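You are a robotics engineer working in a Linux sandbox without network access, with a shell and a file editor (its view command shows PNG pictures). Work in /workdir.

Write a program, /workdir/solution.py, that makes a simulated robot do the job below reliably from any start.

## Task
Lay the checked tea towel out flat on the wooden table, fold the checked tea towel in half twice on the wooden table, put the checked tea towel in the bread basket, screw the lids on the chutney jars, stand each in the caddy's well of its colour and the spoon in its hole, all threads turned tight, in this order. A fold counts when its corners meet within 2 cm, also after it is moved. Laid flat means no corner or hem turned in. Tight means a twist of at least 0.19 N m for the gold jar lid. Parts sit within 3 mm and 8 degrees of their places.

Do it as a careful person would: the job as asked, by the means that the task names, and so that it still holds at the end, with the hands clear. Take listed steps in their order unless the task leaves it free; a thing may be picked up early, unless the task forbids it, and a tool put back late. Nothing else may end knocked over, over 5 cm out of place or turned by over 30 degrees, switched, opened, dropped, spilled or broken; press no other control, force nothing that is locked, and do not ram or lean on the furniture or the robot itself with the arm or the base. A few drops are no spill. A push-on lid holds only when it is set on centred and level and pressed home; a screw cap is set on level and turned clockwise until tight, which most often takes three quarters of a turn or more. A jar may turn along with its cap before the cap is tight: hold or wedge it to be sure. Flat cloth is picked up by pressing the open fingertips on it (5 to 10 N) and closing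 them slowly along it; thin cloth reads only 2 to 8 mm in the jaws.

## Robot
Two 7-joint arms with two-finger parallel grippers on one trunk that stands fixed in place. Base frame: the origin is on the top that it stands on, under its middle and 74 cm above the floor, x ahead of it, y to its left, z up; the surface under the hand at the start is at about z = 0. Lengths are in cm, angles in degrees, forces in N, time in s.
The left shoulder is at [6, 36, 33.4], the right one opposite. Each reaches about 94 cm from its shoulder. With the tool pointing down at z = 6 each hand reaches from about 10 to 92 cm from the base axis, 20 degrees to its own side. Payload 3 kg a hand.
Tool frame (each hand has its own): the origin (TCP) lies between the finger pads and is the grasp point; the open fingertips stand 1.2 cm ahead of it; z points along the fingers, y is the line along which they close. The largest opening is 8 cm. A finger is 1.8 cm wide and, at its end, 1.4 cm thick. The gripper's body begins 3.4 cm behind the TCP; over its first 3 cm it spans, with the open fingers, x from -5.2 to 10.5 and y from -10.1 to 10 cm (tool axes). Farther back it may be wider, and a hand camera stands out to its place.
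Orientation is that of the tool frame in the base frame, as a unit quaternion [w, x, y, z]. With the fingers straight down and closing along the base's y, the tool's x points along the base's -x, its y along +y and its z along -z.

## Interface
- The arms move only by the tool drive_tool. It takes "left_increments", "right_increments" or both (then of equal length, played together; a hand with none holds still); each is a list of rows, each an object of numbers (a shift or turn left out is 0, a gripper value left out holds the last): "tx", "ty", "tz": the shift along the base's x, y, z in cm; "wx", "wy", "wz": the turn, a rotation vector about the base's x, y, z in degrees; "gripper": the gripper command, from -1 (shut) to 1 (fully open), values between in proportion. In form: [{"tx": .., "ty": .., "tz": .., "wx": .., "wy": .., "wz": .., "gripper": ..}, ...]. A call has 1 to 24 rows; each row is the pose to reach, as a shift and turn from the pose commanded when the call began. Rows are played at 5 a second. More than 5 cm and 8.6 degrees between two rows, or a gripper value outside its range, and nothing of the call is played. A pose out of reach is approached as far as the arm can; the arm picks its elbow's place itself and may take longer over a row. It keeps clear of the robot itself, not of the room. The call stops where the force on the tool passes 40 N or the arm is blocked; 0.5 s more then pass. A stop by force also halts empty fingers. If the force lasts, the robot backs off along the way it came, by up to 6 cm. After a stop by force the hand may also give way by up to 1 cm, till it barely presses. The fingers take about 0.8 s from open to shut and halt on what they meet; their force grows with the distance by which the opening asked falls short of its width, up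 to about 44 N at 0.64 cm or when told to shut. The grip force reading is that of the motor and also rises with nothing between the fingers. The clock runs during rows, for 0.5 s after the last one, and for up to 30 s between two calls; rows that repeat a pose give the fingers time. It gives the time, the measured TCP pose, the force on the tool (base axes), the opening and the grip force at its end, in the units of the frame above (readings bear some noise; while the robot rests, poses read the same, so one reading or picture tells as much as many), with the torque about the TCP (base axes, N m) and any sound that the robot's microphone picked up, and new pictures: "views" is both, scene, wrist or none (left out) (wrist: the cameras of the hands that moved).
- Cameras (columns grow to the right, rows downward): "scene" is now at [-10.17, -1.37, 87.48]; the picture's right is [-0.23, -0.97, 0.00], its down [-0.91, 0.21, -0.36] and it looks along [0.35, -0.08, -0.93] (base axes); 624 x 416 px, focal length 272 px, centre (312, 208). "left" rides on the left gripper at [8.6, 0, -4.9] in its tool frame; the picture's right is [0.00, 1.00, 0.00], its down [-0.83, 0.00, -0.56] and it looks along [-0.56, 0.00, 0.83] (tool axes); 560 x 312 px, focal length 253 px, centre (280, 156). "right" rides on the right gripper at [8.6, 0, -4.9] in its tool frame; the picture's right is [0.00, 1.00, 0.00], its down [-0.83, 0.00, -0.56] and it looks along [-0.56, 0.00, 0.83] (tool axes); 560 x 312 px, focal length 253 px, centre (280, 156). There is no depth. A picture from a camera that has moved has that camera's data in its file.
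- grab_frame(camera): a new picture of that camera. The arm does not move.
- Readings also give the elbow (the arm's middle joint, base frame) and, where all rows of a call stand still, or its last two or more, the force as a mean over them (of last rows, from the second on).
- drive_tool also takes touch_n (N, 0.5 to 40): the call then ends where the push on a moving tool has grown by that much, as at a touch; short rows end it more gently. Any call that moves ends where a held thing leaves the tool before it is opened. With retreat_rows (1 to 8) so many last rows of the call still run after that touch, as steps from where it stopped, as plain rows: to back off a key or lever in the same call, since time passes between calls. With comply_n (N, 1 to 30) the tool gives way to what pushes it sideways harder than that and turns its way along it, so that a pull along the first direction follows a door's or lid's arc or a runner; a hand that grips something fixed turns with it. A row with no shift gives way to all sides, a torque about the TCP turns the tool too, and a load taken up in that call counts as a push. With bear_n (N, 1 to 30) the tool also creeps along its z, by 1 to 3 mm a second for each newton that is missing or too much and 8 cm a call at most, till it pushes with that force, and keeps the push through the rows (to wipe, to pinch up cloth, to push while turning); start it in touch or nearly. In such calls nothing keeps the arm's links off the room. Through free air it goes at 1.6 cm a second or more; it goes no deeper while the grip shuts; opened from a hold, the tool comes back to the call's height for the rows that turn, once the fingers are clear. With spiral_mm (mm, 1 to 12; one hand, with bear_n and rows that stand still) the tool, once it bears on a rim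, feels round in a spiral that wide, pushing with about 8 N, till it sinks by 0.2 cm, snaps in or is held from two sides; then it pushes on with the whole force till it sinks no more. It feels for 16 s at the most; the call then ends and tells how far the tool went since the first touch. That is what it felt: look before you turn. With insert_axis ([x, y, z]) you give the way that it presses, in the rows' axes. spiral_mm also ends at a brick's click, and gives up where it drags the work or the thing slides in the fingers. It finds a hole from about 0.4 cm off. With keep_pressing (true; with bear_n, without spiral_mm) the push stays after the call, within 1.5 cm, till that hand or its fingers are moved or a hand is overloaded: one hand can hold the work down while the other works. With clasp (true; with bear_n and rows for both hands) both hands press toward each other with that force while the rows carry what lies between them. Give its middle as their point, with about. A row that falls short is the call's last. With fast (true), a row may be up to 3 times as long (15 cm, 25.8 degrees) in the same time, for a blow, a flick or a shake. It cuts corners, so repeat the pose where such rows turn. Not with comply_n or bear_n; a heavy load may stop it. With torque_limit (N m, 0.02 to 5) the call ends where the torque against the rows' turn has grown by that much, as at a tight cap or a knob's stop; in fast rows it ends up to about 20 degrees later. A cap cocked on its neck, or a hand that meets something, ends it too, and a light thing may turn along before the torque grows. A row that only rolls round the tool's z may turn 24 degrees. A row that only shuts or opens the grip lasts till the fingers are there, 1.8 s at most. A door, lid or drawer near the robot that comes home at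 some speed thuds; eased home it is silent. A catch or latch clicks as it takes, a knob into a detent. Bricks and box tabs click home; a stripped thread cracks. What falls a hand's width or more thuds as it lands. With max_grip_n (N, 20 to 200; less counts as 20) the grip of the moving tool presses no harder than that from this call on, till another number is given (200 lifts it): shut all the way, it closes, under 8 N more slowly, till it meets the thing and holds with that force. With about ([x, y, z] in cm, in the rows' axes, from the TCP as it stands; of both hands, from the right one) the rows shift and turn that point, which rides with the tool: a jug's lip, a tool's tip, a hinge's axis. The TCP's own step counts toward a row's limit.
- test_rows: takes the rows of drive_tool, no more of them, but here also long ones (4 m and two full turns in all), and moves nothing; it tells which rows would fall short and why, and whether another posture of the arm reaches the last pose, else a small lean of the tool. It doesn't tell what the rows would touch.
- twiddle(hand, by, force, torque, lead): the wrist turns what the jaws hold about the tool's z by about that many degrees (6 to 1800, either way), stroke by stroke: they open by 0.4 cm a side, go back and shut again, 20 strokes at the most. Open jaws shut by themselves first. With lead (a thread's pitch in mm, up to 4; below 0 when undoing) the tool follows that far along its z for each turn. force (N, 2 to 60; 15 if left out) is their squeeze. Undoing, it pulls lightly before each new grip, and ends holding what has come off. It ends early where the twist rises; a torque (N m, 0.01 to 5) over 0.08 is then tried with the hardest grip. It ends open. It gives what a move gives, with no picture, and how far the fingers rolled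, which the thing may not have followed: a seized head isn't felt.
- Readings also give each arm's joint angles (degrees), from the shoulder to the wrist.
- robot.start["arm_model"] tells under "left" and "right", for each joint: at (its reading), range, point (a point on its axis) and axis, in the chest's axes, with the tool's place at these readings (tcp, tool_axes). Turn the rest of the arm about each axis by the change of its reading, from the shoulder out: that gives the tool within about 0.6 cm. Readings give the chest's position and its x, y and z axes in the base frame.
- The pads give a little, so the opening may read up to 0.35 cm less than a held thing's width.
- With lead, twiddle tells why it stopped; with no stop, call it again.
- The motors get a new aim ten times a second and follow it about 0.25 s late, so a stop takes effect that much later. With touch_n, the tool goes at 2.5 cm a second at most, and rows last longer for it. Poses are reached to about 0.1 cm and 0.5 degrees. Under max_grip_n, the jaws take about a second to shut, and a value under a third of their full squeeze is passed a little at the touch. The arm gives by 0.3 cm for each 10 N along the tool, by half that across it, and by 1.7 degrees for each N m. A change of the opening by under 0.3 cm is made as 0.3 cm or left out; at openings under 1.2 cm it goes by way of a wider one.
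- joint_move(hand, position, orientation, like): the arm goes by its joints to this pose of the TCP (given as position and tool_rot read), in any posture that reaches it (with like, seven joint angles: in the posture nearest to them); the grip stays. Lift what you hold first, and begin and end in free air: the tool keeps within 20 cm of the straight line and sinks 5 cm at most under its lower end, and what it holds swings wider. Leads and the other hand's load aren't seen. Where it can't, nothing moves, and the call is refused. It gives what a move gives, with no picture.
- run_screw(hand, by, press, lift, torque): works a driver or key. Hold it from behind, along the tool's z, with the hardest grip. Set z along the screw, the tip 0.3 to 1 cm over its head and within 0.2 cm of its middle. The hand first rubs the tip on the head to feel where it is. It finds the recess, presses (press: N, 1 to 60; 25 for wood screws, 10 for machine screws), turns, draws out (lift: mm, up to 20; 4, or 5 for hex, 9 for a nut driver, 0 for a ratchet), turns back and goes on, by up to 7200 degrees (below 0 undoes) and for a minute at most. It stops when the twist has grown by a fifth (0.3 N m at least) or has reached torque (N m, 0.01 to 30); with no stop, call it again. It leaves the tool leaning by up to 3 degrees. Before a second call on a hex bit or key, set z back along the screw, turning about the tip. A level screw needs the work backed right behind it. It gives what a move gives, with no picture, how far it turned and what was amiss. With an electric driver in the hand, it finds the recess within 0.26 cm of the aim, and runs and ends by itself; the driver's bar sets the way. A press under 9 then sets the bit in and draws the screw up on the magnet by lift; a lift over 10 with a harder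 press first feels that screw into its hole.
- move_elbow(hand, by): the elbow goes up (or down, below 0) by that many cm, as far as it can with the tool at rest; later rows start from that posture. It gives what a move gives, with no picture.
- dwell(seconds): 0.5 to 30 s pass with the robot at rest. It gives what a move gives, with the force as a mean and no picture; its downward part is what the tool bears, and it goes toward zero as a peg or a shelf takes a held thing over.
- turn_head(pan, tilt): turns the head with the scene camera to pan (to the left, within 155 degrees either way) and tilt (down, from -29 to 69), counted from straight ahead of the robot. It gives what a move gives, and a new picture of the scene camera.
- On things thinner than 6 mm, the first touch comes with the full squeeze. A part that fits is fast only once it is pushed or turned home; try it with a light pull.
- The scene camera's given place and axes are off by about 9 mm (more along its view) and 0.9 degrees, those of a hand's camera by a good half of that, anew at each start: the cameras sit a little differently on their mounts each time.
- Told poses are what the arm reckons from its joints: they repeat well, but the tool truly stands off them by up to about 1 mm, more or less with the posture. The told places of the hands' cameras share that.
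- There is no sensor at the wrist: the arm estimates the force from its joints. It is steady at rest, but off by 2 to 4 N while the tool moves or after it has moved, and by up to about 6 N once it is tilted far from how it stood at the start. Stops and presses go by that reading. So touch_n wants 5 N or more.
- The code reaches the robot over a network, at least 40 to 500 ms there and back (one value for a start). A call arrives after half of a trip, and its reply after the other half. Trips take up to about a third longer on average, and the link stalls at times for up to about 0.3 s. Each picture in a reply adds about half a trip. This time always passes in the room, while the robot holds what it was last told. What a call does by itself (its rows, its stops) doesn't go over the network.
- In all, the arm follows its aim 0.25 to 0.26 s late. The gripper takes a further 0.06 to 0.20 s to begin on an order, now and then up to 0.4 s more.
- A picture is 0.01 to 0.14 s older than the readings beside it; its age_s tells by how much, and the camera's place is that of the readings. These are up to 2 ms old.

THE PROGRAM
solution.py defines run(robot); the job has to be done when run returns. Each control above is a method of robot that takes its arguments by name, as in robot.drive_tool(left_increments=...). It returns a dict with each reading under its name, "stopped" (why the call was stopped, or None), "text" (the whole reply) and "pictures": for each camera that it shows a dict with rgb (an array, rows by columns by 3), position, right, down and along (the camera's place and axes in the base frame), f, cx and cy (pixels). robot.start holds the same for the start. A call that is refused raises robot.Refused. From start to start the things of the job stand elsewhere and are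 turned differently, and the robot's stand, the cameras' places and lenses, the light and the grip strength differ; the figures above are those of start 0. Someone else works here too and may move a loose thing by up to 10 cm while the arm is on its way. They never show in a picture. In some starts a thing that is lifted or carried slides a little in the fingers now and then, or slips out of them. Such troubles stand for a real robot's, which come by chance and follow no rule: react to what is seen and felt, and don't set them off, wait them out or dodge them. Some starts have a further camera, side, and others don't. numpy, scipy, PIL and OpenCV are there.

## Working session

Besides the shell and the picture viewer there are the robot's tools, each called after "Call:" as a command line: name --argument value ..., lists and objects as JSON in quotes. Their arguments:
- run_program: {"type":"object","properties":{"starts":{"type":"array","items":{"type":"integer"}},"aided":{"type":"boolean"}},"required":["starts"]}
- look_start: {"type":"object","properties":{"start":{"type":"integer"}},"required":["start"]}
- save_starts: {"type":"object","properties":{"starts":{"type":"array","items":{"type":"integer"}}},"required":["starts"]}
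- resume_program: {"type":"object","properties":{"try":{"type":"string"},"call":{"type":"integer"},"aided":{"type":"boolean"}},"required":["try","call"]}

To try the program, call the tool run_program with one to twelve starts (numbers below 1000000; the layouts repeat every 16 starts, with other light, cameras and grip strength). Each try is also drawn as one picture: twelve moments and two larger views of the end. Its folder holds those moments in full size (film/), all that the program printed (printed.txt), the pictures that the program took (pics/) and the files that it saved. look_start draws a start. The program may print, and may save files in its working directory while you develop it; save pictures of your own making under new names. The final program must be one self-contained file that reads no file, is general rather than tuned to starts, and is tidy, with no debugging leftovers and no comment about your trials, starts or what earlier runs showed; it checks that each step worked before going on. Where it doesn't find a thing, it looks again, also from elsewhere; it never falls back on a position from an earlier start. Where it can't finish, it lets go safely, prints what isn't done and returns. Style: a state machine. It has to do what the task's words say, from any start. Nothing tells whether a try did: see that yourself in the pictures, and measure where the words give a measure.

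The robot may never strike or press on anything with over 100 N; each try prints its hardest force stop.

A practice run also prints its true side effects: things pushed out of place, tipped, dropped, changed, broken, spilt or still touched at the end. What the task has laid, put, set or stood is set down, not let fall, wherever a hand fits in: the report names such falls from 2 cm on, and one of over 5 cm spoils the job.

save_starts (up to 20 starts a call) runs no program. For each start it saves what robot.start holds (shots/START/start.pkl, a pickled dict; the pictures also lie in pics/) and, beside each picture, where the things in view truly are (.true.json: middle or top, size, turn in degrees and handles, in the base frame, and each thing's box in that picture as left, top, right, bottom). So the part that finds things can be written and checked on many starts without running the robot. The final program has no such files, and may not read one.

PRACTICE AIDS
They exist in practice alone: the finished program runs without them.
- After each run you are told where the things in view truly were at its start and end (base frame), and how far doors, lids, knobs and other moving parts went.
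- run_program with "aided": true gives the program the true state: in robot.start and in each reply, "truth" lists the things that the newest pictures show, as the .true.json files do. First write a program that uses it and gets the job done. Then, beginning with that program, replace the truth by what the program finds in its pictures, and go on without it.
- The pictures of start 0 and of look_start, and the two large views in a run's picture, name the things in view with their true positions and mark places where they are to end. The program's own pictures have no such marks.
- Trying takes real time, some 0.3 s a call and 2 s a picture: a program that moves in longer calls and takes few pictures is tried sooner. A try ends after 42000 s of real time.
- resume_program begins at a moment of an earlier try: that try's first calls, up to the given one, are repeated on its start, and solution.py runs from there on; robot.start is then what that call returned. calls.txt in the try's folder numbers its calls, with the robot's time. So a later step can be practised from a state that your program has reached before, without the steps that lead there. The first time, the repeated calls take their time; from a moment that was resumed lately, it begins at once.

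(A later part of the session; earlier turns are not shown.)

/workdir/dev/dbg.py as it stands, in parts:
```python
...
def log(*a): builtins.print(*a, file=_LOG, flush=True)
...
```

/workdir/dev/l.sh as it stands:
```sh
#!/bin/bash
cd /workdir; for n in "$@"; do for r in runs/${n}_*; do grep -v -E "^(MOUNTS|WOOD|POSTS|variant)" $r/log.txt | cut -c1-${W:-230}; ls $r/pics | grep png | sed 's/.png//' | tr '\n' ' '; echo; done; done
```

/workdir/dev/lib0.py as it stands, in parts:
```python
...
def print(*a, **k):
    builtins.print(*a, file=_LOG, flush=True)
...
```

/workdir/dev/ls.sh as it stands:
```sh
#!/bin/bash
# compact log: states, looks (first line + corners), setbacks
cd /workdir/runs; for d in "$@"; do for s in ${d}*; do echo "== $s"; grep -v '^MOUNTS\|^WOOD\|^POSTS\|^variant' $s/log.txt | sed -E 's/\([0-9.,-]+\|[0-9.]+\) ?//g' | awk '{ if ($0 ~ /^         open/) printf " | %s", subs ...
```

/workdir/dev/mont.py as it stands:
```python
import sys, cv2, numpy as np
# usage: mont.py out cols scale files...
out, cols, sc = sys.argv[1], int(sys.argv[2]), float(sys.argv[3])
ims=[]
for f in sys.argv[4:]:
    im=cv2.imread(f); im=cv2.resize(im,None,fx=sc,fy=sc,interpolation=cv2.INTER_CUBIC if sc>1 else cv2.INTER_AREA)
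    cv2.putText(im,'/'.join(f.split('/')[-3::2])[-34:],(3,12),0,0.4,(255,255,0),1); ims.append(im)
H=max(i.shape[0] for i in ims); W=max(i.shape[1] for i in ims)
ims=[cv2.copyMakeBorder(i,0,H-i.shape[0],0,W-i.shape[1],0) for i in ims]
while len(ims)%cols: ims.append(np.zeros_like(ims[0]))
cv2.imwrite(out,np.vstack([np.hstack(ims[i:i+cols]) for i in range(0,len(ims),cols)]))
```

```bash
cd /workdir; N=60 dev/ls.sh 110_start7 110_start1 | cut -c1-260
```

```text
== 110_start7

survey  54.1 call 50
   look l True [ 24.27 -26.43] 23.8x18.3 y-25.3 s6.55 e0.13  | open 0.31 top 6.3 [[19.6,-16.6,0.1],[14.1,-22.2,2.0],[29.0,-35.4,0.3],[36.9,-20.6,0.1]] 
hang_from_corner  58.0 call 61
   press l F6.5 dz0.06 r0.08
   pinch l [  33.97  -22.5  -147.13] w0.20
stretch_diagonal  87.2 call 72
   look r False [48.8  24.25] 20.9x20.2 y-37.8 s2.85 e0.37  | open 0.43 top 14.7 [[46.5,21.9,0.1],[51.5,9.4,0.5],[43.1,33.8,0.1],[54.3,54.2,14.7]] 
   press r F5.9 dz0.03 r-0.18
   pinch r [ 50.89  13.12 100.12] w0.22
   taut 45.0 [ 1.7 -2.7 -0.4]
spread_from_edge  125.9 call 89
   look l True [49.49 28.7 ] 19.7x38.0 y-0.8 s8.11 e0.12  | open 0.53 top 3.4 [[61.4,21.5,0.1],[41.0,4.2,0.4],[63.5,32.8,0.1],[39.0,51.3,0.5]] 
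   press l F5.8 dz0.04 r-0.15
   pinch l [ 61.69  32.31 -37.59] w0.24
   taut 32.0 [ 0.7 -0.5  0.1]
survey  157.8 call 106
   look l False [47.08 30.05] 10.2x32.9 y-13.2 s6.03 e0.37  | open 0.71 top 4.3 [[48.8,8.2,0.1],[65.7,21.0,0.3],[69.3,49.2,0.1],[43.0,46.2,0.3]] 
   look l True [56.98 29.06] 27.9x34.8 y2.6 s7.90 e0.20  | open 0.71 top 4.3 [[48.8,8.2,0.1],[65.7,21.0,0.3],[69.3,49.2,0.1],[43.0,46.2,0.3]] 
lay_flat  178.3 call 128
   press l F5.0 dz0.01 r0.40 r F3.2 dz0.03 r-0.49
   pinch l [ 44.61  44.03 -90.97] w0.24 r [ 49.2   10.78 120.51] w0.24
survey  217.9 call 145
   look l True [53.92 29.4 ] 29.4x39.6 y-0.1 s1.63 e0.80  | open 0.90 top 1.6 [[40.8,10.1,0.2],[63.8,10.6,0.6],[67.3,49.2,0.1],[39.6,48.8,0.2]] 
smooth  226.2 call 150
survey  235.1 call 155
   look l True [57.93 29.4 ] 29.5x39.3 y0.2 s2.27 e0.72  | open 0.91 top 1.7 [[43.7,10.1,0.2],[67.3,11.0,0.8],[69.0,48.5,0.7],[43.6,48.9,0.1]] 
hang_from_corner  237.5 call 158
   press l F8.5 dz0.04 r-0.00
   pinch l [46.15 12.64 51.12] w0.29
stretch_diagonal  267.6 call 169
   look r False [48.2  23.62] 13.9x23.8 y-18.4 s4.00 e0.18  | open 0.35 top 14.7 [[55.4,53.4,14.5],[50.6,31.2,1.4],[45.3,10.3,0.1],[48.0,25.6,0.8]] 
   press r F6.6 dz0.04 r0.16
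   pinch r [46.21 13.84 76.51] w0.29
   taut 45.1 [ 1.4 -0.6 -2.8]
spread_from_edge  310.0 call 186
   look l True [49.31 28.6 ] 20.0x37.7 y0.4 s7.94 e0.16  | open 0.54 top 2.8 [[38.3,51.6,1.4],[62.0,33.6,1.2],[39.4,3.4,1.8],[62.7,21.6,0.1]] 
   press l F6.2 dz0.03 r-0.47
   pinch l [ 60.6   33.05 -39.38] w0.24
   taut 32.0 [ 2.  -1.2 -1.1]
survey  343.0 call 203
   look l True [62.39 36.7 ] 16.6x30.7 y32.7 s5.36 e0.17  | open 0.36 top 4.9 [[42.3,45.4,0.7],[66.2,48.5,0.1],[61.8,16.2,0.1],[65.2,40.9,0.1]] 
hang_from_corner  353.7 call 209
   press l F9.2 dz0.11 r0.03
   pinch l [  69.05   40.56 -142.72] w0.26
stretch_diagonal  392.9 call 220
   look r False [48.35 28.74] 23.7x13.2 y-41.2 s3.04 e0.61  | open 0.43 top 14.3 [[46.9,31.6,0.6],[50.7,16.2,1.2],[47.0,32.6,1.0],[54.5,54.9,6.8]] 
   press r F6.2 dz0.08 r-0.08
   pinch r [51.25 19.84 82.68] w0.20
   taut 42.4 [ 1.4 -2.9 -3.4]
spread_from_edge  430.7 call 238
   look l False [44.94 29.13] 25.7x29.6 y-42.1 s12.32 e0.00  | open 0.54 top 2.3 [[57.6,25.1,0.1],[40.8,3.3,0.1],[63.8,30.3,0.1],[42.7,51.6,0.0]] 
   press l F7.2 dz0.00 r-0.36
   pinch l [ 61.83  30.4  -42.76] w0.24
   taut 32.1 [ 2.  -0.4 -0.1]
survey  465.1 call 255
   look l True [56.55 28.64] 25.2x37.7 y7.0 s8.24 e0.26  | open 0.69 top 3.9 [[48.4,7.2,0.3],[62.3,18.0,0.4],[68.2,46.5,0.6],[42.1,45.6,0.1]] 
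lay_flat  475.8 call 261
   press l F7.8 dz0.00 r0.41 r F4.3 dz-0.00 r-0.48
   pinch l [ 43.63  43.78 -86.25] w0.24 r [ 49.29   9.55 105.92] w0.24

== 110_start1

survey  55.4 call 50
   look l True [ 24.23 -26.39] 23.8x18.2 y-25.7 s6.59 e0.14  | open 0.31 top 6.3 [[19.6,-16.6,0.1],[14.1,-22.2,2.0],[29.0,-35.4,0.3],[36.9,-20.6,0.1]] 
hang_from_corner  59.6 call 61
   press l F7.4 dz0.03 r0.07
   pinch l [  33.96  -22.52 -146.69] w0.20
stretch_diagonal  92.4 call 74
   look r False [49.05 25.26] 24.4x18.8 y-39.9 s6.08 e0.40  | open 0.46 top 14.8 [[47.7,22.7,0.1],[52.9,9.7,0.5],[39.0,38.4,0.4],[54.3,54.1,14.8]] 
   press r F7.8 dz-0.00 r-0.14
   pinch r [52.29 13.37 99.  ] w0.21
   taut 44.9 [ 0.1 -1.1  0.9]
spread_from_edge  132.1 call 91
   look l True [49.37 28.56] 20.0x38.8 y-1.3 s8.37 e0.15  | open 0.53 top 3.5 [[61.7,21.5,0.1],[40.4,4.2,0.1],[63.6,33.0,0.1],[38.7,51.1,0.6]] 
   press l F6.9 dz0.00 r-0.08
   pinch l [ 61.62  32.56 -38.9 ] w0.25
   taut 32.0 [ 0.9 -0.3 -0.2]
survey  169.6 call 108
   look l True [56.81 29.13] 26.6x36.3 y3.8 s7.79 e0.14  | open 0.71 top 4.8 [[48.2,8.1,0.1],[62.1,18.8,0.2],[65.5,49.4,0.6],[42.7,46.9,0.1]] 
lay_flat  180.5 call 114
   press l F9.1 dz0.02 r0.41 r F8.8 dz-0.02 r-0.43
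   pinch l [ 44.51  44.76 -89.98] w0.24 r [ 49.1   10.52 114.99] w0.23
survey  226.6 call 131
   look l True [53.42 29.53] 28.2x39.6 y0.1 s0.69 e0.88  | open 0.88 top 1.4 [[40.2,10.1,0.3],[63.9,10.0,0.1],[64.2,49.2,0.6],[39.6,49.0,0.2]] 
smooth  235.4 call 136
survey  244.3 call 141
   look l True [57.51 29.49] 28.4x39.3 y0.3 s1.10 e0.89  | open 0.90 top 1.6 [[44.0,10.1,0.1],[67.5,10.2,0.1],[67.8,48.9,0.7],[43.6,48.9,0.1]] 
smooth  246.8 call 144
survey  255.1 call 149
   look l True [61.71 29.53] 28.3x39.3 y0.3 s1.21 e0.90  | open 0.88 top 1.7 [[48.2,10.2,0.1],[71.6,10.3,0.1],[72.0,49.0,0.7],[47.7,48.9,0.1]] 
hang_from_corner  257.6 call 152
   press l F9.9 dz0.02 r0.10
   pinch l [ 50.37  46.01 -49.57] w0.22
stretch_diagonal  286.8 call 163
   look r False [47.81 25.69] 15.6x19.9 y-39.1 s4.16 e0.53  | open 0.36 top 13.8 [[53.9,28.4,0.1],[43.2,15.4,0.2],[42.7,35.6,0.7],[54.0,54.4,13.2]] 
   press r F8.3 dz0.03 r-0.16
   pinch r [45.54 16.76 81.76] w0.30
   taut 44.9 [-0.3 -2.8  0.6]
spread_from_edge  325.7 call 180
   look l True [48.64 27.87] 18.9x37.4 y0.1 s7.30 e0.18  | open 0.52 top 2.9 [[58.9,19.1,0.9],[40.2,3.9,0.1],[63.1,32.3,0.1],[39.0,50.5,0.8]] 
   press l F5.8 dz0.01 r-0.51
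   pinch l [ 61.53  31.8  -36.38] w0.25
   taut 32.0 [-1.4 -0.4  0.3]
survey  362.1 call 197
   look l False [47.21 29.34] 11.1x32.4 y-13.7 s8.22 e0.25  | open 0.63 top 5.9 [[53.9,9.8,0.1],[60.9,20.0,0.1],[68.5,49.6,0.1],[42.3,44.1,0.1]] 
   look l True [56.33 29.93] 24.4x31.5 y9.0 s5.13 e0.18  | open 0.63 top 5.9 [[53.9,9.8,0.1],[60.9,20.0,0.1],[68.5,49.6,0.1],[42.3,44.1,0.1]] 
hang_from_corner  381.6 call 219
   press l F7.7 dz0.07 r-0.10
   pinch l [  66.4    46.12 -126.78] w0.26
stretch_diagonal  414.4 call 230
   look r False [48.06 23.92] 20.7x21.5 y-37.3 s4.67 e0.16  | open 0.46 top 13.7 [[43.9,10.4,0.1],[49.6,27.4,0.1],[53.8,54.8,12.4],[52.2,29.9,0.6]] 
   press r F9.4 dz0.00 r-0.16
   pinch r [45.07 13.72 70.77] w0.26
   taut 45.0 [-1.2 -0.5  1.1]
spread_from_edge  451.7 call 247
   look l True [49.21 28.07] 19.9x37.5 y-1.1 s7.87 e0.11  | open 0.53 top 4.0 [[39.3,3.6,4.0],[62.3,21.9,0.4],[39.7,52.3,0.2],[62.4,33.6,0.3]] 
   press l F10.6 dz0.00 r-0.33
   pinch l [ 60.55  33.   -37.49] w0.19
   taut 32.0 [1.6 0.1 1. ]
survey  484.5 call 264
   look l True [62.66 37.  ] 16.6x32.6 y33.3 s6.27 e0.16  | open 0.38 top 6.3 [[60.3,18.5,0.3],[65.8,40.7,0.1],[43.3,47.7,0.3],[64.3,48.0,1.5]] 

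== 110_start10

survey  51.5 call 50
   look l False [ 24.1  -26.44] 23.7x18.4 y-25.2 s6.44 e0.14  | open 0.31 top 6.3 [[19.6,-16.6,0.1],[14.1,-22.2,2.0],[29.0,-35.4,0.3],[36.9,-20.6,0.1]] 
hang_from_corner  55.0 call 61
   press l F8.3 dz0.06 r-0.06
   pinch l [  33.89  -22.59 -147.5 ] w0.24
stretch_diagonal  83.2 call 72
   look r False [47.14 24.53] 14.7x20.5 y-39.3 s4.75 e0.50  | open 0.34 top 14.7 [[49.9,29.4,0.1],[44.0,12.4,0.6],[45.7,33.1,0.3],[53.2,53.8,14.7]] 
SETBACK there is no room for the hand at the towel
stretch_diagonal: there is no room for the hand at the towel
recover  87.8 call 75
survey  103.8 call 82
   look l True [49.92 28.85] 14.2x31.0 y-18.0 s5.17 e0.16  | open 0.31 top 4.3 [[49.9,29.4,0.1],[44.0,12.6,0.5],[45.7,32.8,0.1],[54.9,44.0,2.8]] 
hang_from_corner  107.6 call 85
   press l F9.4 dz0.08 r-0.13
   pinch l [  56.58   28.22 -200.6 ] w0.30
stretch_diagonal  142.8 call 97
   look r False [50.44 31.39] 17.1x6.7 y-21.5 s3.22 e0.00  | open 0.26 top 14.2 [[57.0,24.7,0.5],[60.6,40.0,0.2],[52.2,52.8,-0.8],[42.2,28.4,0.9]] 
SETBACK there is no room for the hand at the towel
stretch_diagonal: there is no room for the hand at the towel
recover  147.3 call 100
survey  158.4 call 107
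   look l True [50.98 37.6 ] 14.9x20.1 y-14.0 s4.07 e0.18  | open 0.24 top 5.1 [[57.3,24.9,0.3],[60.1,39.5,0.5],[48.3,51.1,0.2],[42.4,27.9,1.0]] 
hang_from_corner  162.2 call 110
   press l F10.9 dz0.05 r0.00
   pinch l [56.09 28.31 96.29] w0.24
stretch_diagonal  192.5 call 121
   look r False [48.93 23.6 ] 17.6x19.3 y-41.3 s7.70 e0.14  | open 0.35 top 13.8 [[52.5,53.6,13.1],[41.9,31.6,0.4],[47.2,10.5,0.2],[52.6,20.4,3.2]] 
   press r F6.9 dz0.03 r-0.08
   pinch r [47.59 14.08 83.33] w0.27
   taut 44.9 [ 0.  -2.6  1.1]
spread_from_edge  234.4 call 138
   look l True [49.08 28.46] 19.2x36.8 y-0.0 s8.63 e0.15  | open 0.50 top 3.8 [[38.1,51.3,0.0],[61.5,30.4,0.1],[39.2,3.7,3.7],[62.0,21.5,0.1]] 
   press l F11.5 dz0.07 r-0.36
   pinch l [ 59.45  30.05 -48.04] w0.24
   taut 31.9 [ 1.  -4.2  2.5]
survey  266.4 call 155
   look l False [50.1 42.9] 9.9x8.0 y-12.3 s3.64 e0.28   | open 0.33 top 3.9 [[42.0,41.2,0.5],[66.2,48.2,0.1],[61.3,17.5,0.2],[66.0,41.2,0.4]] 
   look l False [62.84 36.68] 14.9x28.8 y38.7 s6.19 e0.15   | open 0.33 top 3.9 [[42.0,41.2,0.5],[66.2,48.2,0.1],[61.3,17.5,0.2],[66.0,41.2,0.4]] 
   look l True [62.6  37.07] 14.9x28.6 y38.7 s6.10 e0.18   | open 0.33 top 3.9 [[42.0,41.2,0.5],[66.2,48.2,0.1],[61.3,17.5,0.2],[66.0,41.2,0.4]] 
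hang_from_corner  286.6 call 180
   press l F12.1 dz-0.02 r0.08
   pinch l [64.77 19.36 31.74] w0.30
stretch_diagonal  313.4 call 191
   look r False [52.8  25.37] 9.6x30.8 y41.9 s3.14 e0.75  | open 0.40 top 15.4 [[59.9,10.2,0.6],[45.6,31.3,0.1],[53.1,54.9,14.2],[50.1,34.6,0.3]] 
   press r F6.8 dz0.04 r-0.16
   pinch r [59.78 14.06 90.07] w0.27
   taut 45.0 [ 0.9 -2.5  1.8]
spread_from_edge  350.6 call 208
   look l True [48.9  27.94] 19.0x37.2 y-0.9 s9.20 e0.13  | open 0.50 top 3.9 [[39.2,3.5,3.9],[58.8,25.0,1.9],[44.1,52.1,0.3],[62.6,33.1,1.1]] 
   press l F12.0 dz-0.01 r-0.40
   pinch l [ 60.97  32.41 -41.88] w0.24
   taut 32.0 [ 1.4 -1.1  2.4]
survey  386.8 call 225
   look l True [61.25 37.53] 20.8x33.5 y39.2 s7.17 e0.17  | open 0.49 top 5.5 [[60.6,17.7,0.1],[73.2,40.8,1.8],[41.3,47.5,0.7],[68.0,48.9,0.6]] 
hang_from_corner  397.6 call 231
   press l F8.6 dz-0.01 r0.14
   pinch l [64.21 19.85 35.5 ] w0.27
stretch_diagonal  426.9 call 242
   look r False [50.48 27.21] 11.2x16.8 y-0.9 s3.57 e0.40   | open 0.24 top 16.0 [[54.7,54.6,12.7],[46.5,32.0,2.8],[53.9,17.7,0.3],[44.6,23.3,1.6]] 
```

```bash
cd /workdir; cat > dev/seq.py <<'E'
import sys,re,glob
ab=dict(survey='',hang_from_corner='H',stretch_diagonal='D',spread_from_edge='E',lay_flat='L',smooth='S',bring_back='B',fold_once='F1',fold_again='F2',put_in_basket='P',recover='r',fetch='T',check_basket='C')
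for d in sorted(glob.glob('/workdir/runs/%s_start*'%sys.argv[1])):
    out=[];last=None
    for l in open(d+'/log.txt'):
        w=l.split()
        if not w: continue
        if w[0] in ab and 'call' in l:
            if ab[w[0]]: out.append('%s%s%s'%('' if last is None else '(%s) '%last, ab[w[0]], '@'+w[-1] if ab[w[0]] in('L','F1','F2','P','E') else ''));last=None
        elif w[0]=='open': last=w[1][1:] if w[1][0]=='0' else w[1]
        elif w[0]=='SETBACK': out.append('!'+' '.join(w[1:])[-22:].replace(' ','_')+' ')
        elif w[0]=='STOP': out.append('!STOP ')
    print(d.split('_')[-1], ''.join(out), last)
E
python3 dev/seq.py 110
```

```text
start1 (.31) HD(.46) E@91(.71) L@114(.88) S(.90) S(.88) HD(.36) E@180(.63) HD(.46) E@247(.38) HD(.30) E@298(.31) HD(.25) E@341(.31) HD!_end_is_not_to_be_seen (.17) r(.15) H!STOP D!_end_is_not_to_be_seen (.15) r(.14) HD!_the_hand_at_the_towel (.28) r(.25) HD!2.0,_-91.9,_3.4,_-0.3] (.33) r(.46) HD(.29) E@508(.49) HD!_the_hand_at_the_towel (.19) r(.18) HD(.37) E@581(.49) HD(.44) E@623!STOP (.75) L@663(.92) S(.95) HD!STOP (.38) E@722(.53) HD(.43) E@764(.77) L@803(.96) S(.96) r None
start10 (.31) HD!_the_hand_at_the_towel (.34) r(.31) HD!_the_hand_at_the_towel (.26) r(.24) HD(.35) E@138(.33) HD(.40) E@208(.49) HD(.24) E@259(.35) HD!_the_hand_at_the_towel (.37) r(.35) HD(.21) E@323(.32) HD!13.0,_118.8,_0.0,_0.0] (.19) r(.19) HD(.26) E@392(.54) HD!no_longer_where_it_was (.23) r(.21) HD(.28) E@459(.47) HD!12.0,_-90.8,_1.7,_0.6] (.24) r(.41) HD!STOP (.34) E@541(.61) H!,_3.9,_77.3,_0.0,_0.0] r(.61) H!,_3.9,_76.2,_0.0,_0.0] r(.61) H!,_3.9,_77.5,_0.0,_0.0] r(.61) H!,_3.9,_78.7,_0.0,_0.0] r(.61) H!,_3.9,_73.9,_0.0,_0.0] r(.61) H!,_3.9,_77.3,_0.0,_0.0] r(.61) H!,_3.9,_77.5,_0.0,_0.0] r(.61) H!,_3.9,_76.3,_0.0,_0.0] r(.61) H!,_3.9,_77.6,_0.0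,_0.0] r(.61) H!,_3.9,_73.4,_0.0,_0.0] r(.61) H!,_3.9,_74.9,_0.0,_0.0] r(.61) H!,_3.9,_78.5,_0.0,_0.0] rr None
start4 (.31) HD(.41) E@97(.77) L@120!STOP (.97) S(.99) F1@151(.50) B(.51) F2@193!id_not_take_all_layers r(.50) F2@218!id_not_take_all_layers r(.50) B(.50) F2@251!STOP !id_not_take_all_layers r(.50) B(.50) F2@284!STOP !id_not_take_all_layers r(.50) F2@309!id_not_take_all_layers r(.50) F2@334!id_not_take_all_layers r(.50) B(.51) F2@367!STOP !id_not_take_all_layers r(.50) F2@392!the_hands_at_the_towel r(.50) F2@403!the_hands_at_the_towel r(.50) F2@414!the_hands_at_the_towel r(.50) F2@425!the_hands_at_the_towel r(.50) F2@436!the_hands_at_the_towel r(.50) F2@447!the_hands_at_the_towel r(.50) F2@458!the_hands_at_the_towel r(.50) F2@469!the_hands_at_the_towel r(.50) F2@480!the_hands_at_the_towel r(.50) F2@491!the_hands_at_the_towel r(.50) F2@502!the_hands_at_the_towel r(.50) F2@513!the_hands_at_the_towel r(.50) F2@524!the_hands_at_the_towel r(.50) F2@535!the_hands_at_the_towel r(.50) F2@546!the_hands_at_the_towel r(.50) F2@557!the_hands_at_the_towel r(.50) F2@568!the_hands_at_the_towel r(.50) F2@579!the_hands_at_the_towel r(.50) F2@590!the_hands_at_the_towel rr None
start5 (.31) HD(.46) E@89(.81) L@128(.98) B(.99) F1@158(.52) B(.50) F2@200!id_not_take_all_layers r(.50) F2@225!id_not_take_all_layers r(.49) B(.51) F2@258!STOP !id_not_take_all_layers r(.49) B(.50) F2@291!id_not_take_all_layers r(.49) B(.50) F2@324!id_not_take_all_layers r(.50) B(.50) F2@357!STOP !id_not_take_all_layers r(.50) B(.50) F2@390!id_not_take_all_layers r(.49) F2@415!id_not_take_all_layers r(.49) F2@440!id_not_take_all_layers r(.49) F2@465!STOP !id_not_take_all_layers r(.49) F2@490!id_not_take_all_layers r(.48) F2@515!STOP !id_not_take_all_layers r(.48) F2@540!STOP !id_not_take_all_layers r(.48)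 F2@565!id_not_take_all_layers r(.48) F2@590!id_not_take_all_layers r(.48) F2@615!id_not_take_all_layers r(.47) HD(.28) E@668(.41) HD!STOP !ld_thing_left_the_tool (.37) r(.21) HD!_end_is_not_to_be_seen (.12) r(.19) HD!_the_hand_at_the_towel (.18) r(.20) H!STOP D!STOP (.32) r None
start7 (.31) HD(.43) E@89(.71) L@128(.90) S(.91) HD(.35) E@186(.36) HD(.43) E@238(.69) L@261(.96) S(.99) F1@291(.51) B(.50) F2@333!id_not_take_all_layers r(.50) F2@358!id_not_take_all_layers r(.50) F2@383!id_not_take_all_layers r(.49) B(.51) F2@416!id_not_take_all_layers r(.50) B(.51) F2@449(.24) P@482C!no_longer_where_it_was r!STOP  None
start9 (.31) HD(.46) E@89(.73) L@128(.98) S(.99) F1@158!STOP (.52) B(.50) F2@200!id_not_take_all_layers r(.51) F2@225!the_hands_at_the_towel r(.51) F2@237!id_not_take_all_layers r(.51) B(.50) F2@270!id_not_take_all_layers r(.51) F2@295!id_not_take_all_layers r(.50) B(.51) F2@328!the_hands_at_the_towel r(.51) F2@340!the_hands_at_the_towel r(.51) F2@352!the_hands_at_the_towel r(.51) F2@364!id_not_take_all_layers r(.50) B(.51) F2@397!the_hands_at_the_towel r(.51) F2@409!the_hands_at_the_towel r(.51) F2@421!the_hands_at_the_towel r(.51) F2@433!the_hands_at_the_towel r(.51) B(.51) F2@453!STOP !id_not_take_all_layers r(.52) B(.51) F2@486!the_hands_at_the_towel r(.51) F2@498!the_hands_at_the_towel r(.51) F2@510!the_hands_at_the_towel r(.51) F2@522!the_hands_at_the_towel r(.51) F2@534!the_hands_at_the_towel r(.51) F2@546!the_hands_at_the_towel r(.51) F2@558!the_hands_at_the_towel r(.51) F2@570!the_hands_at_the_towel r(.51) F2@582!the_hands_at_the_towel r(.51) F2@594!the_hands_at_the_towel rr None
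```

```bash
cd /workdir; for s in 4 5 7 9; do echo == $s; awk '/^lay_flat/{p=1} p' runs/110_start$s/log.txt | sed -E 's/\([0-9.,-]+\|[0-9.]+\) ?//g' | awk '/^fold_once/{q=1} q' | grep -v "^survey\|^fold_again:\|^recover\|^SETBACK" | head -26 | cut -c1-150; done
```

```text
== 4
fold_once  267.0 call 151
   press l F9.7 dz-0.02 r0.13 r F5.5 dz-0.02 r0.00
   scoop l [47.73 48.09] w0.24 r [47.24 12.09] w0.22
   far_edge [60.43 29.41] -> [62.89 28.63] -1.3 open 0.60 top 19.4 [[44.9,10.1,18.2],[62.2,9.2,0.1],[63.1,48.1,0.1],[45.5,49.0,17.3]]
   wiped open 0.50 top 1.9 [[60.7,9.3,1.9],[62.5,9.2,0.1],[62.4,48.3,0.1],[62.5,47.7,1.8]] SPREAD 39.10
   look l True [55.6  28.67] 15.9x39.7 y2.2 s0.71 e0.79 
         open 0.50 top 1.7 [[64.1,9.9,1.6],[65.0,9.9,0.1],[62.0,48.5,0.1],[63.0,47.9,1.2]] 
bring_back  338.8 call 185
   look l True [53.91 32.18] 16.0x39.9 y1.6 s0.64 e0.86 
         open 0.51 top 1.9 [[62.3,13.0,1.4],[62.9,12.9,0.1],[60.3,52.0,0.0],[61.4,51.5,1.1]] 
fold_again  353.5 call 193
   press l F6.5 dz-0.01 r0.06 r F5.5 dz-0.05 r-0.42
   scoop l [60.74 16.86] w0.36 r [48.14 16.51] w0.29
   look l True [54.28 31.94] 16.1x39.5 y2.4 s0.91 e0.89 
         open 0.50 top 2.0 [[62.7,13.5,1.3],[63.3,13.6,0.6],[60.4,51.7,0.1],[61.5,51.1,1.1]] 
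fold_again  408.1 call 218
   press l F6.6 dz-0.06 r0.10 r F5.1 dz-0.03 r-0.07
   scoop l [61.33 16.72] w0.28 r [48.74 16.19] w0.32
   look l True [54.67 31.63] 16.1x39.7 y3.6 s0.97 e0.81 
         open 0.50 top 2.3 [[63.2,13.3,1.2],[63.9,13.4,0.6],[60.3,51.6,0.1],[61.6,50.9,1.1]] 
bring_back  461.4 call 243
   look l True [54.11 32.08] 16.2x39.8 y3.5 s1.03 e0.78 
         open 0.50 top 2.2 [[62.7,13.9,1.3],[63.5,14.0,0.7],[59.9,52.0,0.0],[61.1,51.3,1.1]] 
fold_again  474.2 call 251
   press l F5.1 dz-0.06 r0.30 r F6.5 dz-0.03 r-0.18
  STOP 498.4 stopped in row 9 (right hand): the force on the tool passed its limit at 50 N (the readings are from after the stop); the commanded pose 
== 5
fold_once  244.5 call 158
   press l F8.7 dz0.02 r0.13 r F4.9 dz-0.02 r-0.08
   scoop l [47.58 48.22] w0.25 r [47.68 12.22] w0.25
   far_edge [60.58 29.76] -> [62.9  29.12] -0.9 open 0.57 top 19.4 [[45.3,10.1,18.0],[62.3,9.5,0.2],[62.7,48.2,0.1],[45.2,49.3,17.3]]
   wiped open 0.51 top 2.0 [[61.6,9.7,2.0],[63.0,9.6,0.4],[62.2,48.4,0.1],[61.5,48.4,1.8]] SPREAD 38.85
   look l True [55.06 29.04] 16.0x39.9 y0.7 s0.75 e0.92 
         open 0.52 top 1.6 [[63.0,9.6,1.4],[63.0,9.6,0.3],[62.1,48.5,0.1],[62.8,48.4,1.3]] 
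bring_back  304.5 call 192
   look l True [53.91 32.2 ] 16.1x40.2 y0.3 s1.38 e0.92 
         open 0.50 top 1.6 [[61.6,12.5,1.4],[61.6,12.5,0.3],[61.0,51.8,0.0],[61.7,51.7,1.3]] 
fold_again  317.7 call 200
   press l F6.9 dz-0.05 r0.28 r F3.5 dz-0.05 r-0.59
   scoop l [60.39 16.73] w0.34 r [47.79 16.67] w0.84
   look l True [54.16 32.32] 16.0x38.7 y1.3 s1.14 e0.83 
         open 0.50 top 1.7 [[61.1,12.7,1.7],[61.0,13.1,1.4],[61.0,51.3,0.1],[61.6,51.1,1.3]] 
fold_again  360.2 call 225
   press l F7.3 dz-0.04 r0.33 r F3.5 dz-0.06 r-0.41
   scoop l [60.9  16.97] w0.37 r [48.3  16.69] w0.81
   look l True [54.31 31.89] 16.0x39.3 y1.2 s1.44 e0.89 
         open 0.49 top 1.7 [[61.3,12.1,1.3],[61.3,12.8,1.0],[60.9,51.3,0.1],[61.6,51.2,1.3]] 
bring_back  406.9 call 250
   look l True [54.01 32.11] 16.0x39.7 y1.4 s1.30 e0.92 
         open 0.51 top 1.6 [[61.4,12.6,1.4],[61.3,13.2,1.0],[60.8,51.5,0.1],[61.4,51.4,1.3]] 
fold_again  419.6 call 258
   press l F8.7 dz-0.03 r0.26 r F4.7 dz-0.03 r-0.17
  STOP 441.3 stopped in row 9 (right hand): the held thing left the tool; the commanded pose is now the measured one
== 7
fold_once  541.4 call 291
   press l F6.9 dz0.03 r0.13 r F5.7 dz-0.03 r-0.10
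   scoop l [47.41 48.18] w0.22 r [47.77 12.18] w0.24
   far_edge [60.54 29.81] -> [63.14 28.88] -0.5 open 0.60 top 19.3 [[45.4,10.0,18.0],[62.9,9.7,0.1],[62.8,48.5,0.1],[45.2,48.7,17.4]]
   wiped open 0.51 top 2.2 [[61.5,9.3,1.9],[63.3,9.6,0.1],[62.3,48.5,0.1],[62.4,47.5,2.2]] SPREAD 39.25
   look l True [55.23 28.85] 16.0x40.1 y-0.3 s0.65 e0.87 
         open 0.51 top 1.6 [[62.9,9.3,1.1],[63.3,9.6,0.1],[62.3,48.7,0.1],[63.3,47.5,1.6]] 
bring_back  603.6 call 325
   look l True [53.87 32.19] 16.0x40.2 y-0.6 s0.62 e0.89 
         open 0.50 top 1.7 [[61.4,12.4,1.1],[61.8,12.7,0.1],[61.0,51.9,0.1],[62.1,50.8,1.7]] 
fold_again  616.6 call 333
   press l F6.0 dz-0.05 r0.30 r F3.7 dz-0.05 r-0.39
   scoop l [60.12 16.63] w0.31 r [47.52 16.75] w0.27
   look l True [54.14 32.21] 16.1x39.3 y0.1 s1.26 e0.39 
         open 0.50 top 2.7 [[61.6,13.7,2.0],[61.1,13.8,0.1],[61.1,51.7,0.1],[62.2,50.6,1.6]] 
fold_again  662.1 call 358
   press l F6.9 dz-0.03 r0.28 r F6.8 dz-0.03 r-0.16
   scoop l [60.58 16.73] w0.37 r [47.98 16.7 ] w0.41
   look l True [54.34 31.98] 16.0x39.5 y0.2 s0.59 e0.59 
         open 0.50 top 2.3 [[61.8,12.6,1.7],[61.0,13.4,0.1],[61.1,51.5,0.1],[62.2,50.3,1.6]] 
fold_again  705.2 call 383
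   press l F4.5 dz-0.06 r0.25 r F4.9 dz-0.02 r-0.13
   scoop l [60.79 16.5 ] w0.37 r [48.19 16.46] w0.63
   look l True [54.4  31.71] 16.1x39.2 y-0.1 s0.69 e0.56 
         open 0.49 top 2.5 [[61.6,12.6,2.0],[61.3,12.9,0.1],[61.3,51.1,0.1],[62.4,49.8,1.6]] 
bring_back  751.7 call 408
== 9
fold_once  258.1 call 158
   press l F10.2 dz0.01 r0.13 r F6.3 dz-0.03 r-0.03
  STOP 277.4 stopped in row 8 (left hand): the force on the tool passed its limit at 46 N (the readings are from after the stop); the commanded pose i
   scoop l [47.73 48.11] w0.28 r [47.58 12.11] w0.28
   far_edge [60.6  29.56] -> [63.   28.71] -1.0 open 0.60 top 19.4 [[45.2,10.1,18.1],[62.4,9.3,0.1],[62.8,48.3,0.1],[45.4,48.9,17.2]]
   wiped open 0.52 top 1.8 [[61.3,9.3,1.7],[63.1,9.4,0.1],[62.1,48.5,0.1],[63.1,47.4,1.8]] SPREAD 39.24
   look l True [55.09 28.71] 16.1x40.2 y-0.9 s0.73 e0.90 
         open 0.52 top 1.7 [[62.6,9.4,1.1],[63.2,9.4,0.1],[62.1,48.5,0.1],[63.5,47.5,1.3]] 
bring_back  313.5 call 192
   look l True [53.88 32.15] 16.0x40.4 y-1.2 s0.83 e0.90 
         open 0.50 top 1.7 [[61.1,12.4,1.1],[61.6,12.5,0.1],[60.9,52.0,0.0],[62.4,51.0,1.3]] 
fold_again  327.2 call 200
   press l F4.6 dz-0.05 r0.16 r F5.2 dz-0.06 r-0.31
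   scoop l [59.95 16.52] w0.35 r [47.35 16.79] w0.31
   look l True [54.1  31.92] 16.1x40.2 y-0.7 s1.76 e0.72 
         open 0.51 top 2.0 [[61.1,12.0,0.2],[62.1,13.5,1.2],[61.1,51.7,0.1],[62.5,50.7,1.2]] 
fold_again  374.5 call 225
   look l True [54.14 31.96] 16.0x40.1 y-0.7 s1.54 e0.73 
         open 0.51 top 2.0 [[61.1,12.0,0.2],[62.1,13.5,1.2],[61.1,51.7,0.1],[62.5,50.7,1.2]] 
fold_again  393.9 call 237
   press l F4.3 dz-0.02 r0.03 r F5.2 dz-0.05 r0.08
   scoop l [60.35 16.38] w0.42 r [47.75 16.54] w0.29
   look l True [54.32 31.65] 16.1x39.9 y-0.5 s1.09 e0.79 
         open 0.51 top 2.0 [[60.7,11.5,0.2],[62.3,12.7,1.0],[61.1,51.4,0.1],[62.6,50.4,1.2]] 
bring_back  441.4 call 262
   look l True [54.04 32.11] 16.1x40.1 y-0.3 s1.18 e0.81 
```

```bash
cd /workdir; grep -n "def sweep" -A22 dev/f2.py dev/f3.py | cut -c1-220 | head -60; grep -n "def fold2k" -A22 dev/f3.py | cut -c1-220; grep -h -E "scoop|sweep|press" runs/09[4-9]*/log.txt runs/10[1-8]*/log.txt | cut -c1-140 | head -50
```

```text
dev/f3.py:6:def sweep(w, grasps, opening, thick, press=0.27):
dev/f3.py-7-    """grasps: hand -> (pin, yaw, lean, out)"""
dev/f3.py-8-    def at(hand, width):
dev/f3.py-9-        pin, yaw, lean, out = grasps[hand]; roll = math.atan2(thick, max(width, 1.5) + 1.4); l = math.radians(abs(lean))
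dev/f3.py-10-        return pose(pin + out * max(width, 0.8) / 2 * toward(yaw + 90), FINGERTIP * math.cos(l) + 0.9 * math.sin(l) + thick - width / 2 * math.sin(roll), yaw, lean, -out * math.degrees(roll))
dev/f3.py-11-    w.press_down({h: at(h, opening) for h in grasps}, opening)
dev/f3.py-12-    for h in grasps: log('  F', h, w.force(h), w.reading[h + '_torque'], w.pose(h), at(h, opening))
dev/f3.py-13-    widths = np.r_[np.linspace(opening, 0, 11)[1:], 0, 0]
dev/f3.py-14-    rows = {h: rows_along([at_height(at(h, opening), w.pose(h)[2])] + [shifted(at(h, k), z=-press) for k in widths]) for h in grasps}
dev/f3.py-15-    w.play({h: [dict(row, gripper=gripper_value(k), tx=row["tx"] + 0.001 * i) for i, (row, k) in enumerate(zip(rows[h], widths))] for h in grasps})
dev/f3.py-16-    for h in grasps: log('  F', h, w.force(h), w.width(h), w.reading['stopped'])
dev/f3.py-17-    w.move(**{h: pose(w.pose(h), 3.5, *grasps[h][1:3]) for h in grasps}, opening=0, step=1.5); log('  sweep w', *[w.width(h) for h in grasps])
dev/f3.py-18-def corners_true(w):
dev/f3.py-19-    w.call('grab_frame', camera='scene'); return np.array(true('towel')[0]['own_corners'])
dev/f3.py-20-def shift_strip(T, y=31.9, g=True):
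dev/f3.py-21-    w = T.worker; T.find_towel(); T.misfit(HALVED); box = T.box
dev/f3.py-22-    if g: gauge(w, 'left', [box.point(box.depth / 2 - 2, 0), box.point(box.depth / 2 + 3, 0)], -90)
dev/f3.py-23-    T.slide(box.point(0, 12), vec(47.4, y) - box.centre, 2); T.find_towel(); T.misfit(HALVED); log('call', NCALL[0])
dev/f3.py-24-def fold2k(T, inset=4.3, op=5.5, thick=0.27, ll=22, rl=14, top=26, back=4.1, z=2.4, stop=0):
dev/f3.py-25-    w = T.worker; T.find_towel(); T.misfit(HALVED); box = T.box; L = box.breadth
dev/f3.py-26-    a, b = 1.9 - box.depth / 2, box.depth / 2 - 1.7; span = b - a; log('span', span)
dev/f3.py-27-    G = {'right': (box.point(a, inset - L / 2), box.yaw, rl, -1), 'left': (box.point(b, inset - L / 2), box.yaw - 180, ll, 1)}
dev/f3.py-28-    def Q(s, h, roll=0, dx=0): return {'right': pose(box.point(a + dx, s - L / 2), h, box.yaw, rl, roll), 'left': pose(box.point(b + dx, s - L / 2), h, box.yaw - 180, ll, -roll)}
24:def fold2k(T, inset=4.3, op=5.5, thick=0.27, ll=22, rl=14, top=26, back=4.1, z=2.4, stop=0):
25-    w = T.worker; T.find_towel(); T.misfit(HALVED); box = T.box; L = box.breadth
26-    a, b = 1.9 - box.depth / 2, box.depth / 2 - 1.7; span = b - a; log('span', span)
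27-    G = {'right': (box.point(a, inset - L / 2), box.yaw, rl, -1), 'left': (box.point(b, inset - L / 2), box.yaw - 180, ll, 1)}
28-    def Q(s, h, roll=0, dx=0): return {'right': pose(box.point(a + dx, s - L / 2), h, box.yaw, rl, roll), 'left': pose(box.point(b + dx, s - L / 2), h, box.yaw - 180, ll, -roll)}
29-    def path(*st): return {h: [Q(*s)[h] for s in st] for h in HANDS}
30-    w.move(left=[pose((58, 36), 30, -90), pose((58, 34), 20, box.yaw - 180, ll), Q(inset - op / 2, 10)['left']], opening=op)
31-    w.travel('right', Q(inset - op / 2, 10)['right'], over=12, opening=op); w.view('left'); w.view('right')
32-    sweep(w, G, op, thick); w.view('left'); w.view('right'); see(w, 'pinched')
33-    if stop: return
34-    w.carry(**path((inset, 8), (2.5, 16), (2.0, top)), step=2.5); see(w, 'lifted'); w.view('left'); w.view('right')
35-    c = corners_true(w); far = c[np.argsort(c[:, 1])[2:], :2].mean(axis=0) - box.point(box.depth / 2, -L / 2); S, dx = far @ box.left, far @ box.ahead; log('  end at', S, dx)
36-    w.carry(**path((S - 19, 19.5), (S - 13, 16.5, 0, dx), (S - back - 3, 9, 0, dx)), step=2.0); see(w, 'over'); w.view('left'); w.view('right')
37-    c = corners_true(w); far = c[np.argsort(c[:, 2])[:2], :2].mean(axis=0) - box.point(box.depth / 2, -L / 2); S, dx = far @ box.left, far @ box.ahead; log('  end at', S, dx)
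38-    w.carry(**path((S - back - 0.7, z + 2, 0, dx), (S - back, z, 0, dx)), step=1.5); see(w, 'placed'); w.view('left'); w.view('right'); log('call', NCALL[0])
39-    w.grip(HANDS, 5.5); see(w, 'opened'); w.view('left'); w.view('right')
40-    w.release(HANDS, 5.5); T.stage = QUARTERED; T.find_towel(); log('call', NCALL[0])
41-def pass1(T, longest=35, end=((46, 5, 0, 0), (43, 2.2, 0, 0))):
42-    worker = T.worker
43-    T.towel = towel = T.look("left", CLEAR_AREA, 47); held = worker.pose("right")[:2]
44-    corners = [corner for corner in towel.corners() if 31.5 < norm(corner.xy - held) < 40 and corner.xy[0] > held[0] + 8]
45-    side = math.copysign(1, nearest_turn(heading(held - corners[0].xy) - corners[0].inward, 0))
46-    T.pinch_edges({"left": corners[0]}, {"left": side})
  sweep w 0.64 0.67
   pressed open 0.26 top 2.4 [[56.3,32.1,0.3],[56.5,32.4,0.2],[57.0,31.5,0.1],[56.2,31.7,0.0]] SPREAD 1.03
   scoop l [46.54 47.48] w0.25 r [46.51 12.48] w0.25
   scoop l [46.54 48.47] w0.25 r [46.5  12.47] w0.25
   scoop l [59.56 16.54] w0.67 r [46.96 16.45] w0.62
   scoop r [53.53 16.48] w0.39
   scoop r [50.22 20.9 ] w0.39
   scoop r [46.95 15.35] w0.00
   press r F3.2 dz-0.03 r0.16 (roll 2.8)
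   scoop r [50.43 20.88] w0.81
   press r F6.3 dz-0.01 r0.32 (roll 3.4)
   scoop r [46.95 15.35] w0.25
   press l F7.5 dz0.02 r0.47 r F7.3 dz-0.07 r-0.30
   scoop l [47.95 48.62] w0.25 r [47.71 12.62] w0.25
   press l F4.3 dz-0.02 r-0.33 r F4.7 dz-0.02 r-0.05
   scoop l [61.37 17.16] w0.62 r [48.78 16.66] w0.28
   press l F6.8 dz-0.01 r-0.07 r F6.8 dz-0.03 r-0.11
   scoop l [61.33 17.04] w0.36 r [48.74 16.58] w0.28
```

```bash
cd /workdir; for s in 4 5 7 9; do ls runs/110_start$s/pics | grep png | sed 's/.png//' | tr '\n' ' ' | cut -c1-700; echo; done; cat dev/montr.py; head -c 600 runs/110_start4/calls.txt
```

```text
000_left 000_right 000_scene 000_side 005_right 008_right 012_right 016_right 019_right 023_right 026_right 032_left 036_left 039_left 043_left 046_left 050_left 053_left 059_left 080_left 084_left 100_right 103_right 122_left 125_left 146_left 153_left 154_right 173_left 181_left 188_left 194_left 195_right 198_left 199_right 203_scene 219_left 228_left 236_left 241_left 242_right 255_left 263_left 269_left 270_right 283_left 291_left 299_left 304_left 305_right 318_left 326_left 334_left 339_left 340_right 353_left 360_left 366_left 367_right 380_left 387_left 393_left 394_right 406_left 415_left 422_left 427_left 428_right 441_left 452_left 464_left 475_left 487_left 498_left 510_left 521

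000_left 000_right 000_scene 005_right 008_right 012_right 015_right 018_right 022_right 025_right 031_left 035_left 038_left 041_left 045_left 048_left 051_left 058_left 069_left 074_left 089_right 092_right 111_left 114_left 143_right 148_left 152_left 159_left 160_right 177_left 186_left 193_left 199_left 200_right 202_left 203_right 207_scene 223_left 232_left 240_left 245_left 246_right 259_left 267_left 272_left 273_right 286_left 295_left 303_left 308_left 309_right 322_left 330_left 338_left 343_left 344_right 357_left 365_left 373_left 378_left 379_right 392_left 400_left 408_left 413_left 414_right 426_left 435_left 442_left 448_left 449_right 461_left 468_left 474_left 475_right 4

000_left 000_right 000_scene 000_side 005_right 008_right 012_right 015_right 018_right 022_right 025_right 031_left 035_left 038_left 041_left 045_left 048_left 051_left 058_left 069_left 073_left 089_right 092_right 110_left 114_left 143_right 148_left 152_left 159_left 160_right 178_left 186_left 190_left 203_right 206_right 222_left 226_left 245_left 248_left 261_right 264_right 280_left 283_left 302_left 308_left 309_right 326_left 334_left 341_left 346_left 347_right 349_left 350_right 355_scene 370_left 379_left 386_left 392_left 393_right 405_left 412_left 418_left 419_right 431_left 439_left 444_left 445_right 457_left 466_left 473_left 478_left 479_right 492_left 500_left 507_left 

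000_left 000_right 000_scene 005_right 008_right 012_right 015_right 018_right 022_right 026_right 032_left 035_left 039_left 042_left 046_left 049_left 053_left 059_left 070_left 074_left 090_right 093_right 112_left 115_left 144_right 149_left 153_left 160_left 161_right 178_left 187_left 194_left 199_left 200_right 202_left 203_right 208_scene 224_left 233_left 241_left 246_left 247_right 260_left 273_left 281_left 286_left 287_right 300_left 309_left 316_left 322_left 323_right 335_left 343_left 348_left 349_right 362_left 371_left 383_left 396_left 408_left 416_left 421_left 422_right 435_left 443_left 455_left 468_left 480_left 493_left 501_left 509_left 514_left 515_right 527_left 535

import sys,cv2,subprocess
fs=[]
for i,f in enumerate(sys.argv[4:]):
    im=cv2.imread(f)
    if 'scene' not in f: im=im[::-1,::-1]
    import os; d='/tmp/r/'+f.split('/')[-3]+'/pics'; os.makedirs(d,exist_ok=True); g=d+'/'+f.split('/')[-1]; cv2.imwrite(g,im); fs.append(g)
subprocess.run(['python3','/workdir/dev/mont.py']+sys.argv[1:4]+fs)
1 3.6 s drive_tool
2 4.0 s test_rows
3 8.3 s drive_tool
4 8.6 s grab_frame
5 9.2 s test_rows
6 12.9 s drive_tool
7 13.2 s grab_frame
8 13.8 s test_rows
9 16.2 s drive_tool
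10 16.6 s grab_frame
11 17.1 s test_rows
12 19.0 s drive_tool
13 19.3 s grab_frame
14 19.9 s test_rows
15 22.7 s drive_tool
16 23.1 s grab_frame
17 23.6 s test_rows
18 26.3 s drive_tool
19 26.6 s grab_frame
20 27.2 s test_rows
21 29.4 s drive_tool
22 29.8 s grab_frame
23 30.4 s test_rows
24 34.5 s drive_tool
25 34.8 s test_rows
26 37.9 s drive_tool
27 38.2 s grab_frame
28 38.8 s test_rows
29 42.5 s drive_tool
30 42.8 s grab_
```

```bash
cd /workdir; r=runs/110_start; python3 dev/montr.py /tmp/m.png 4 0.8 ${r}4/pics/236_left.png ${r}4/pics/241_left.png ${r}4/pics/242_right.png ${r}4/pics/255_left.png ${r}5/pics/240_left.png ${r}5/pics/245_left.png ${r}5/pics/246_right.png ${r}5/pics/259_left.png ${r}7/pics/386_left.png ${r}7/pics/392_left.png ${r}7/pics/393_right.png ${r}7/pics/405_left.png ${r}9/pics/241_left.png ${r}9/pics/246_left.png ${r}9/pics/247_right.png ${r}9/pics/260_left.png; ls runs/094_start3*/pics runs/101_start3/pics | head -80 | grep png | tr '\n' ' '
```

```text
197_left.png 214_left.png 217_left.png 222_left.png 223_right.png 229_left.png 230_right.png 231_scene.png 233_scene.png 234_left.png 235_right.png 236_scene.png 238_scene.png 239_left.png 240_right.png 241_scene.png 243_scene.png 244_left.png 245_right.png 247_scene.png 248_left.png 249_right.png 257_left.png 171_left.png 177_left.png 183_left.png 184_right.png 186_left.png 187_right.png 202_left.png 211_left.png 219_left.png 224_left.png 225_right.png 227_left.png 228_right.png 241_left.png 246_right.png 
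```

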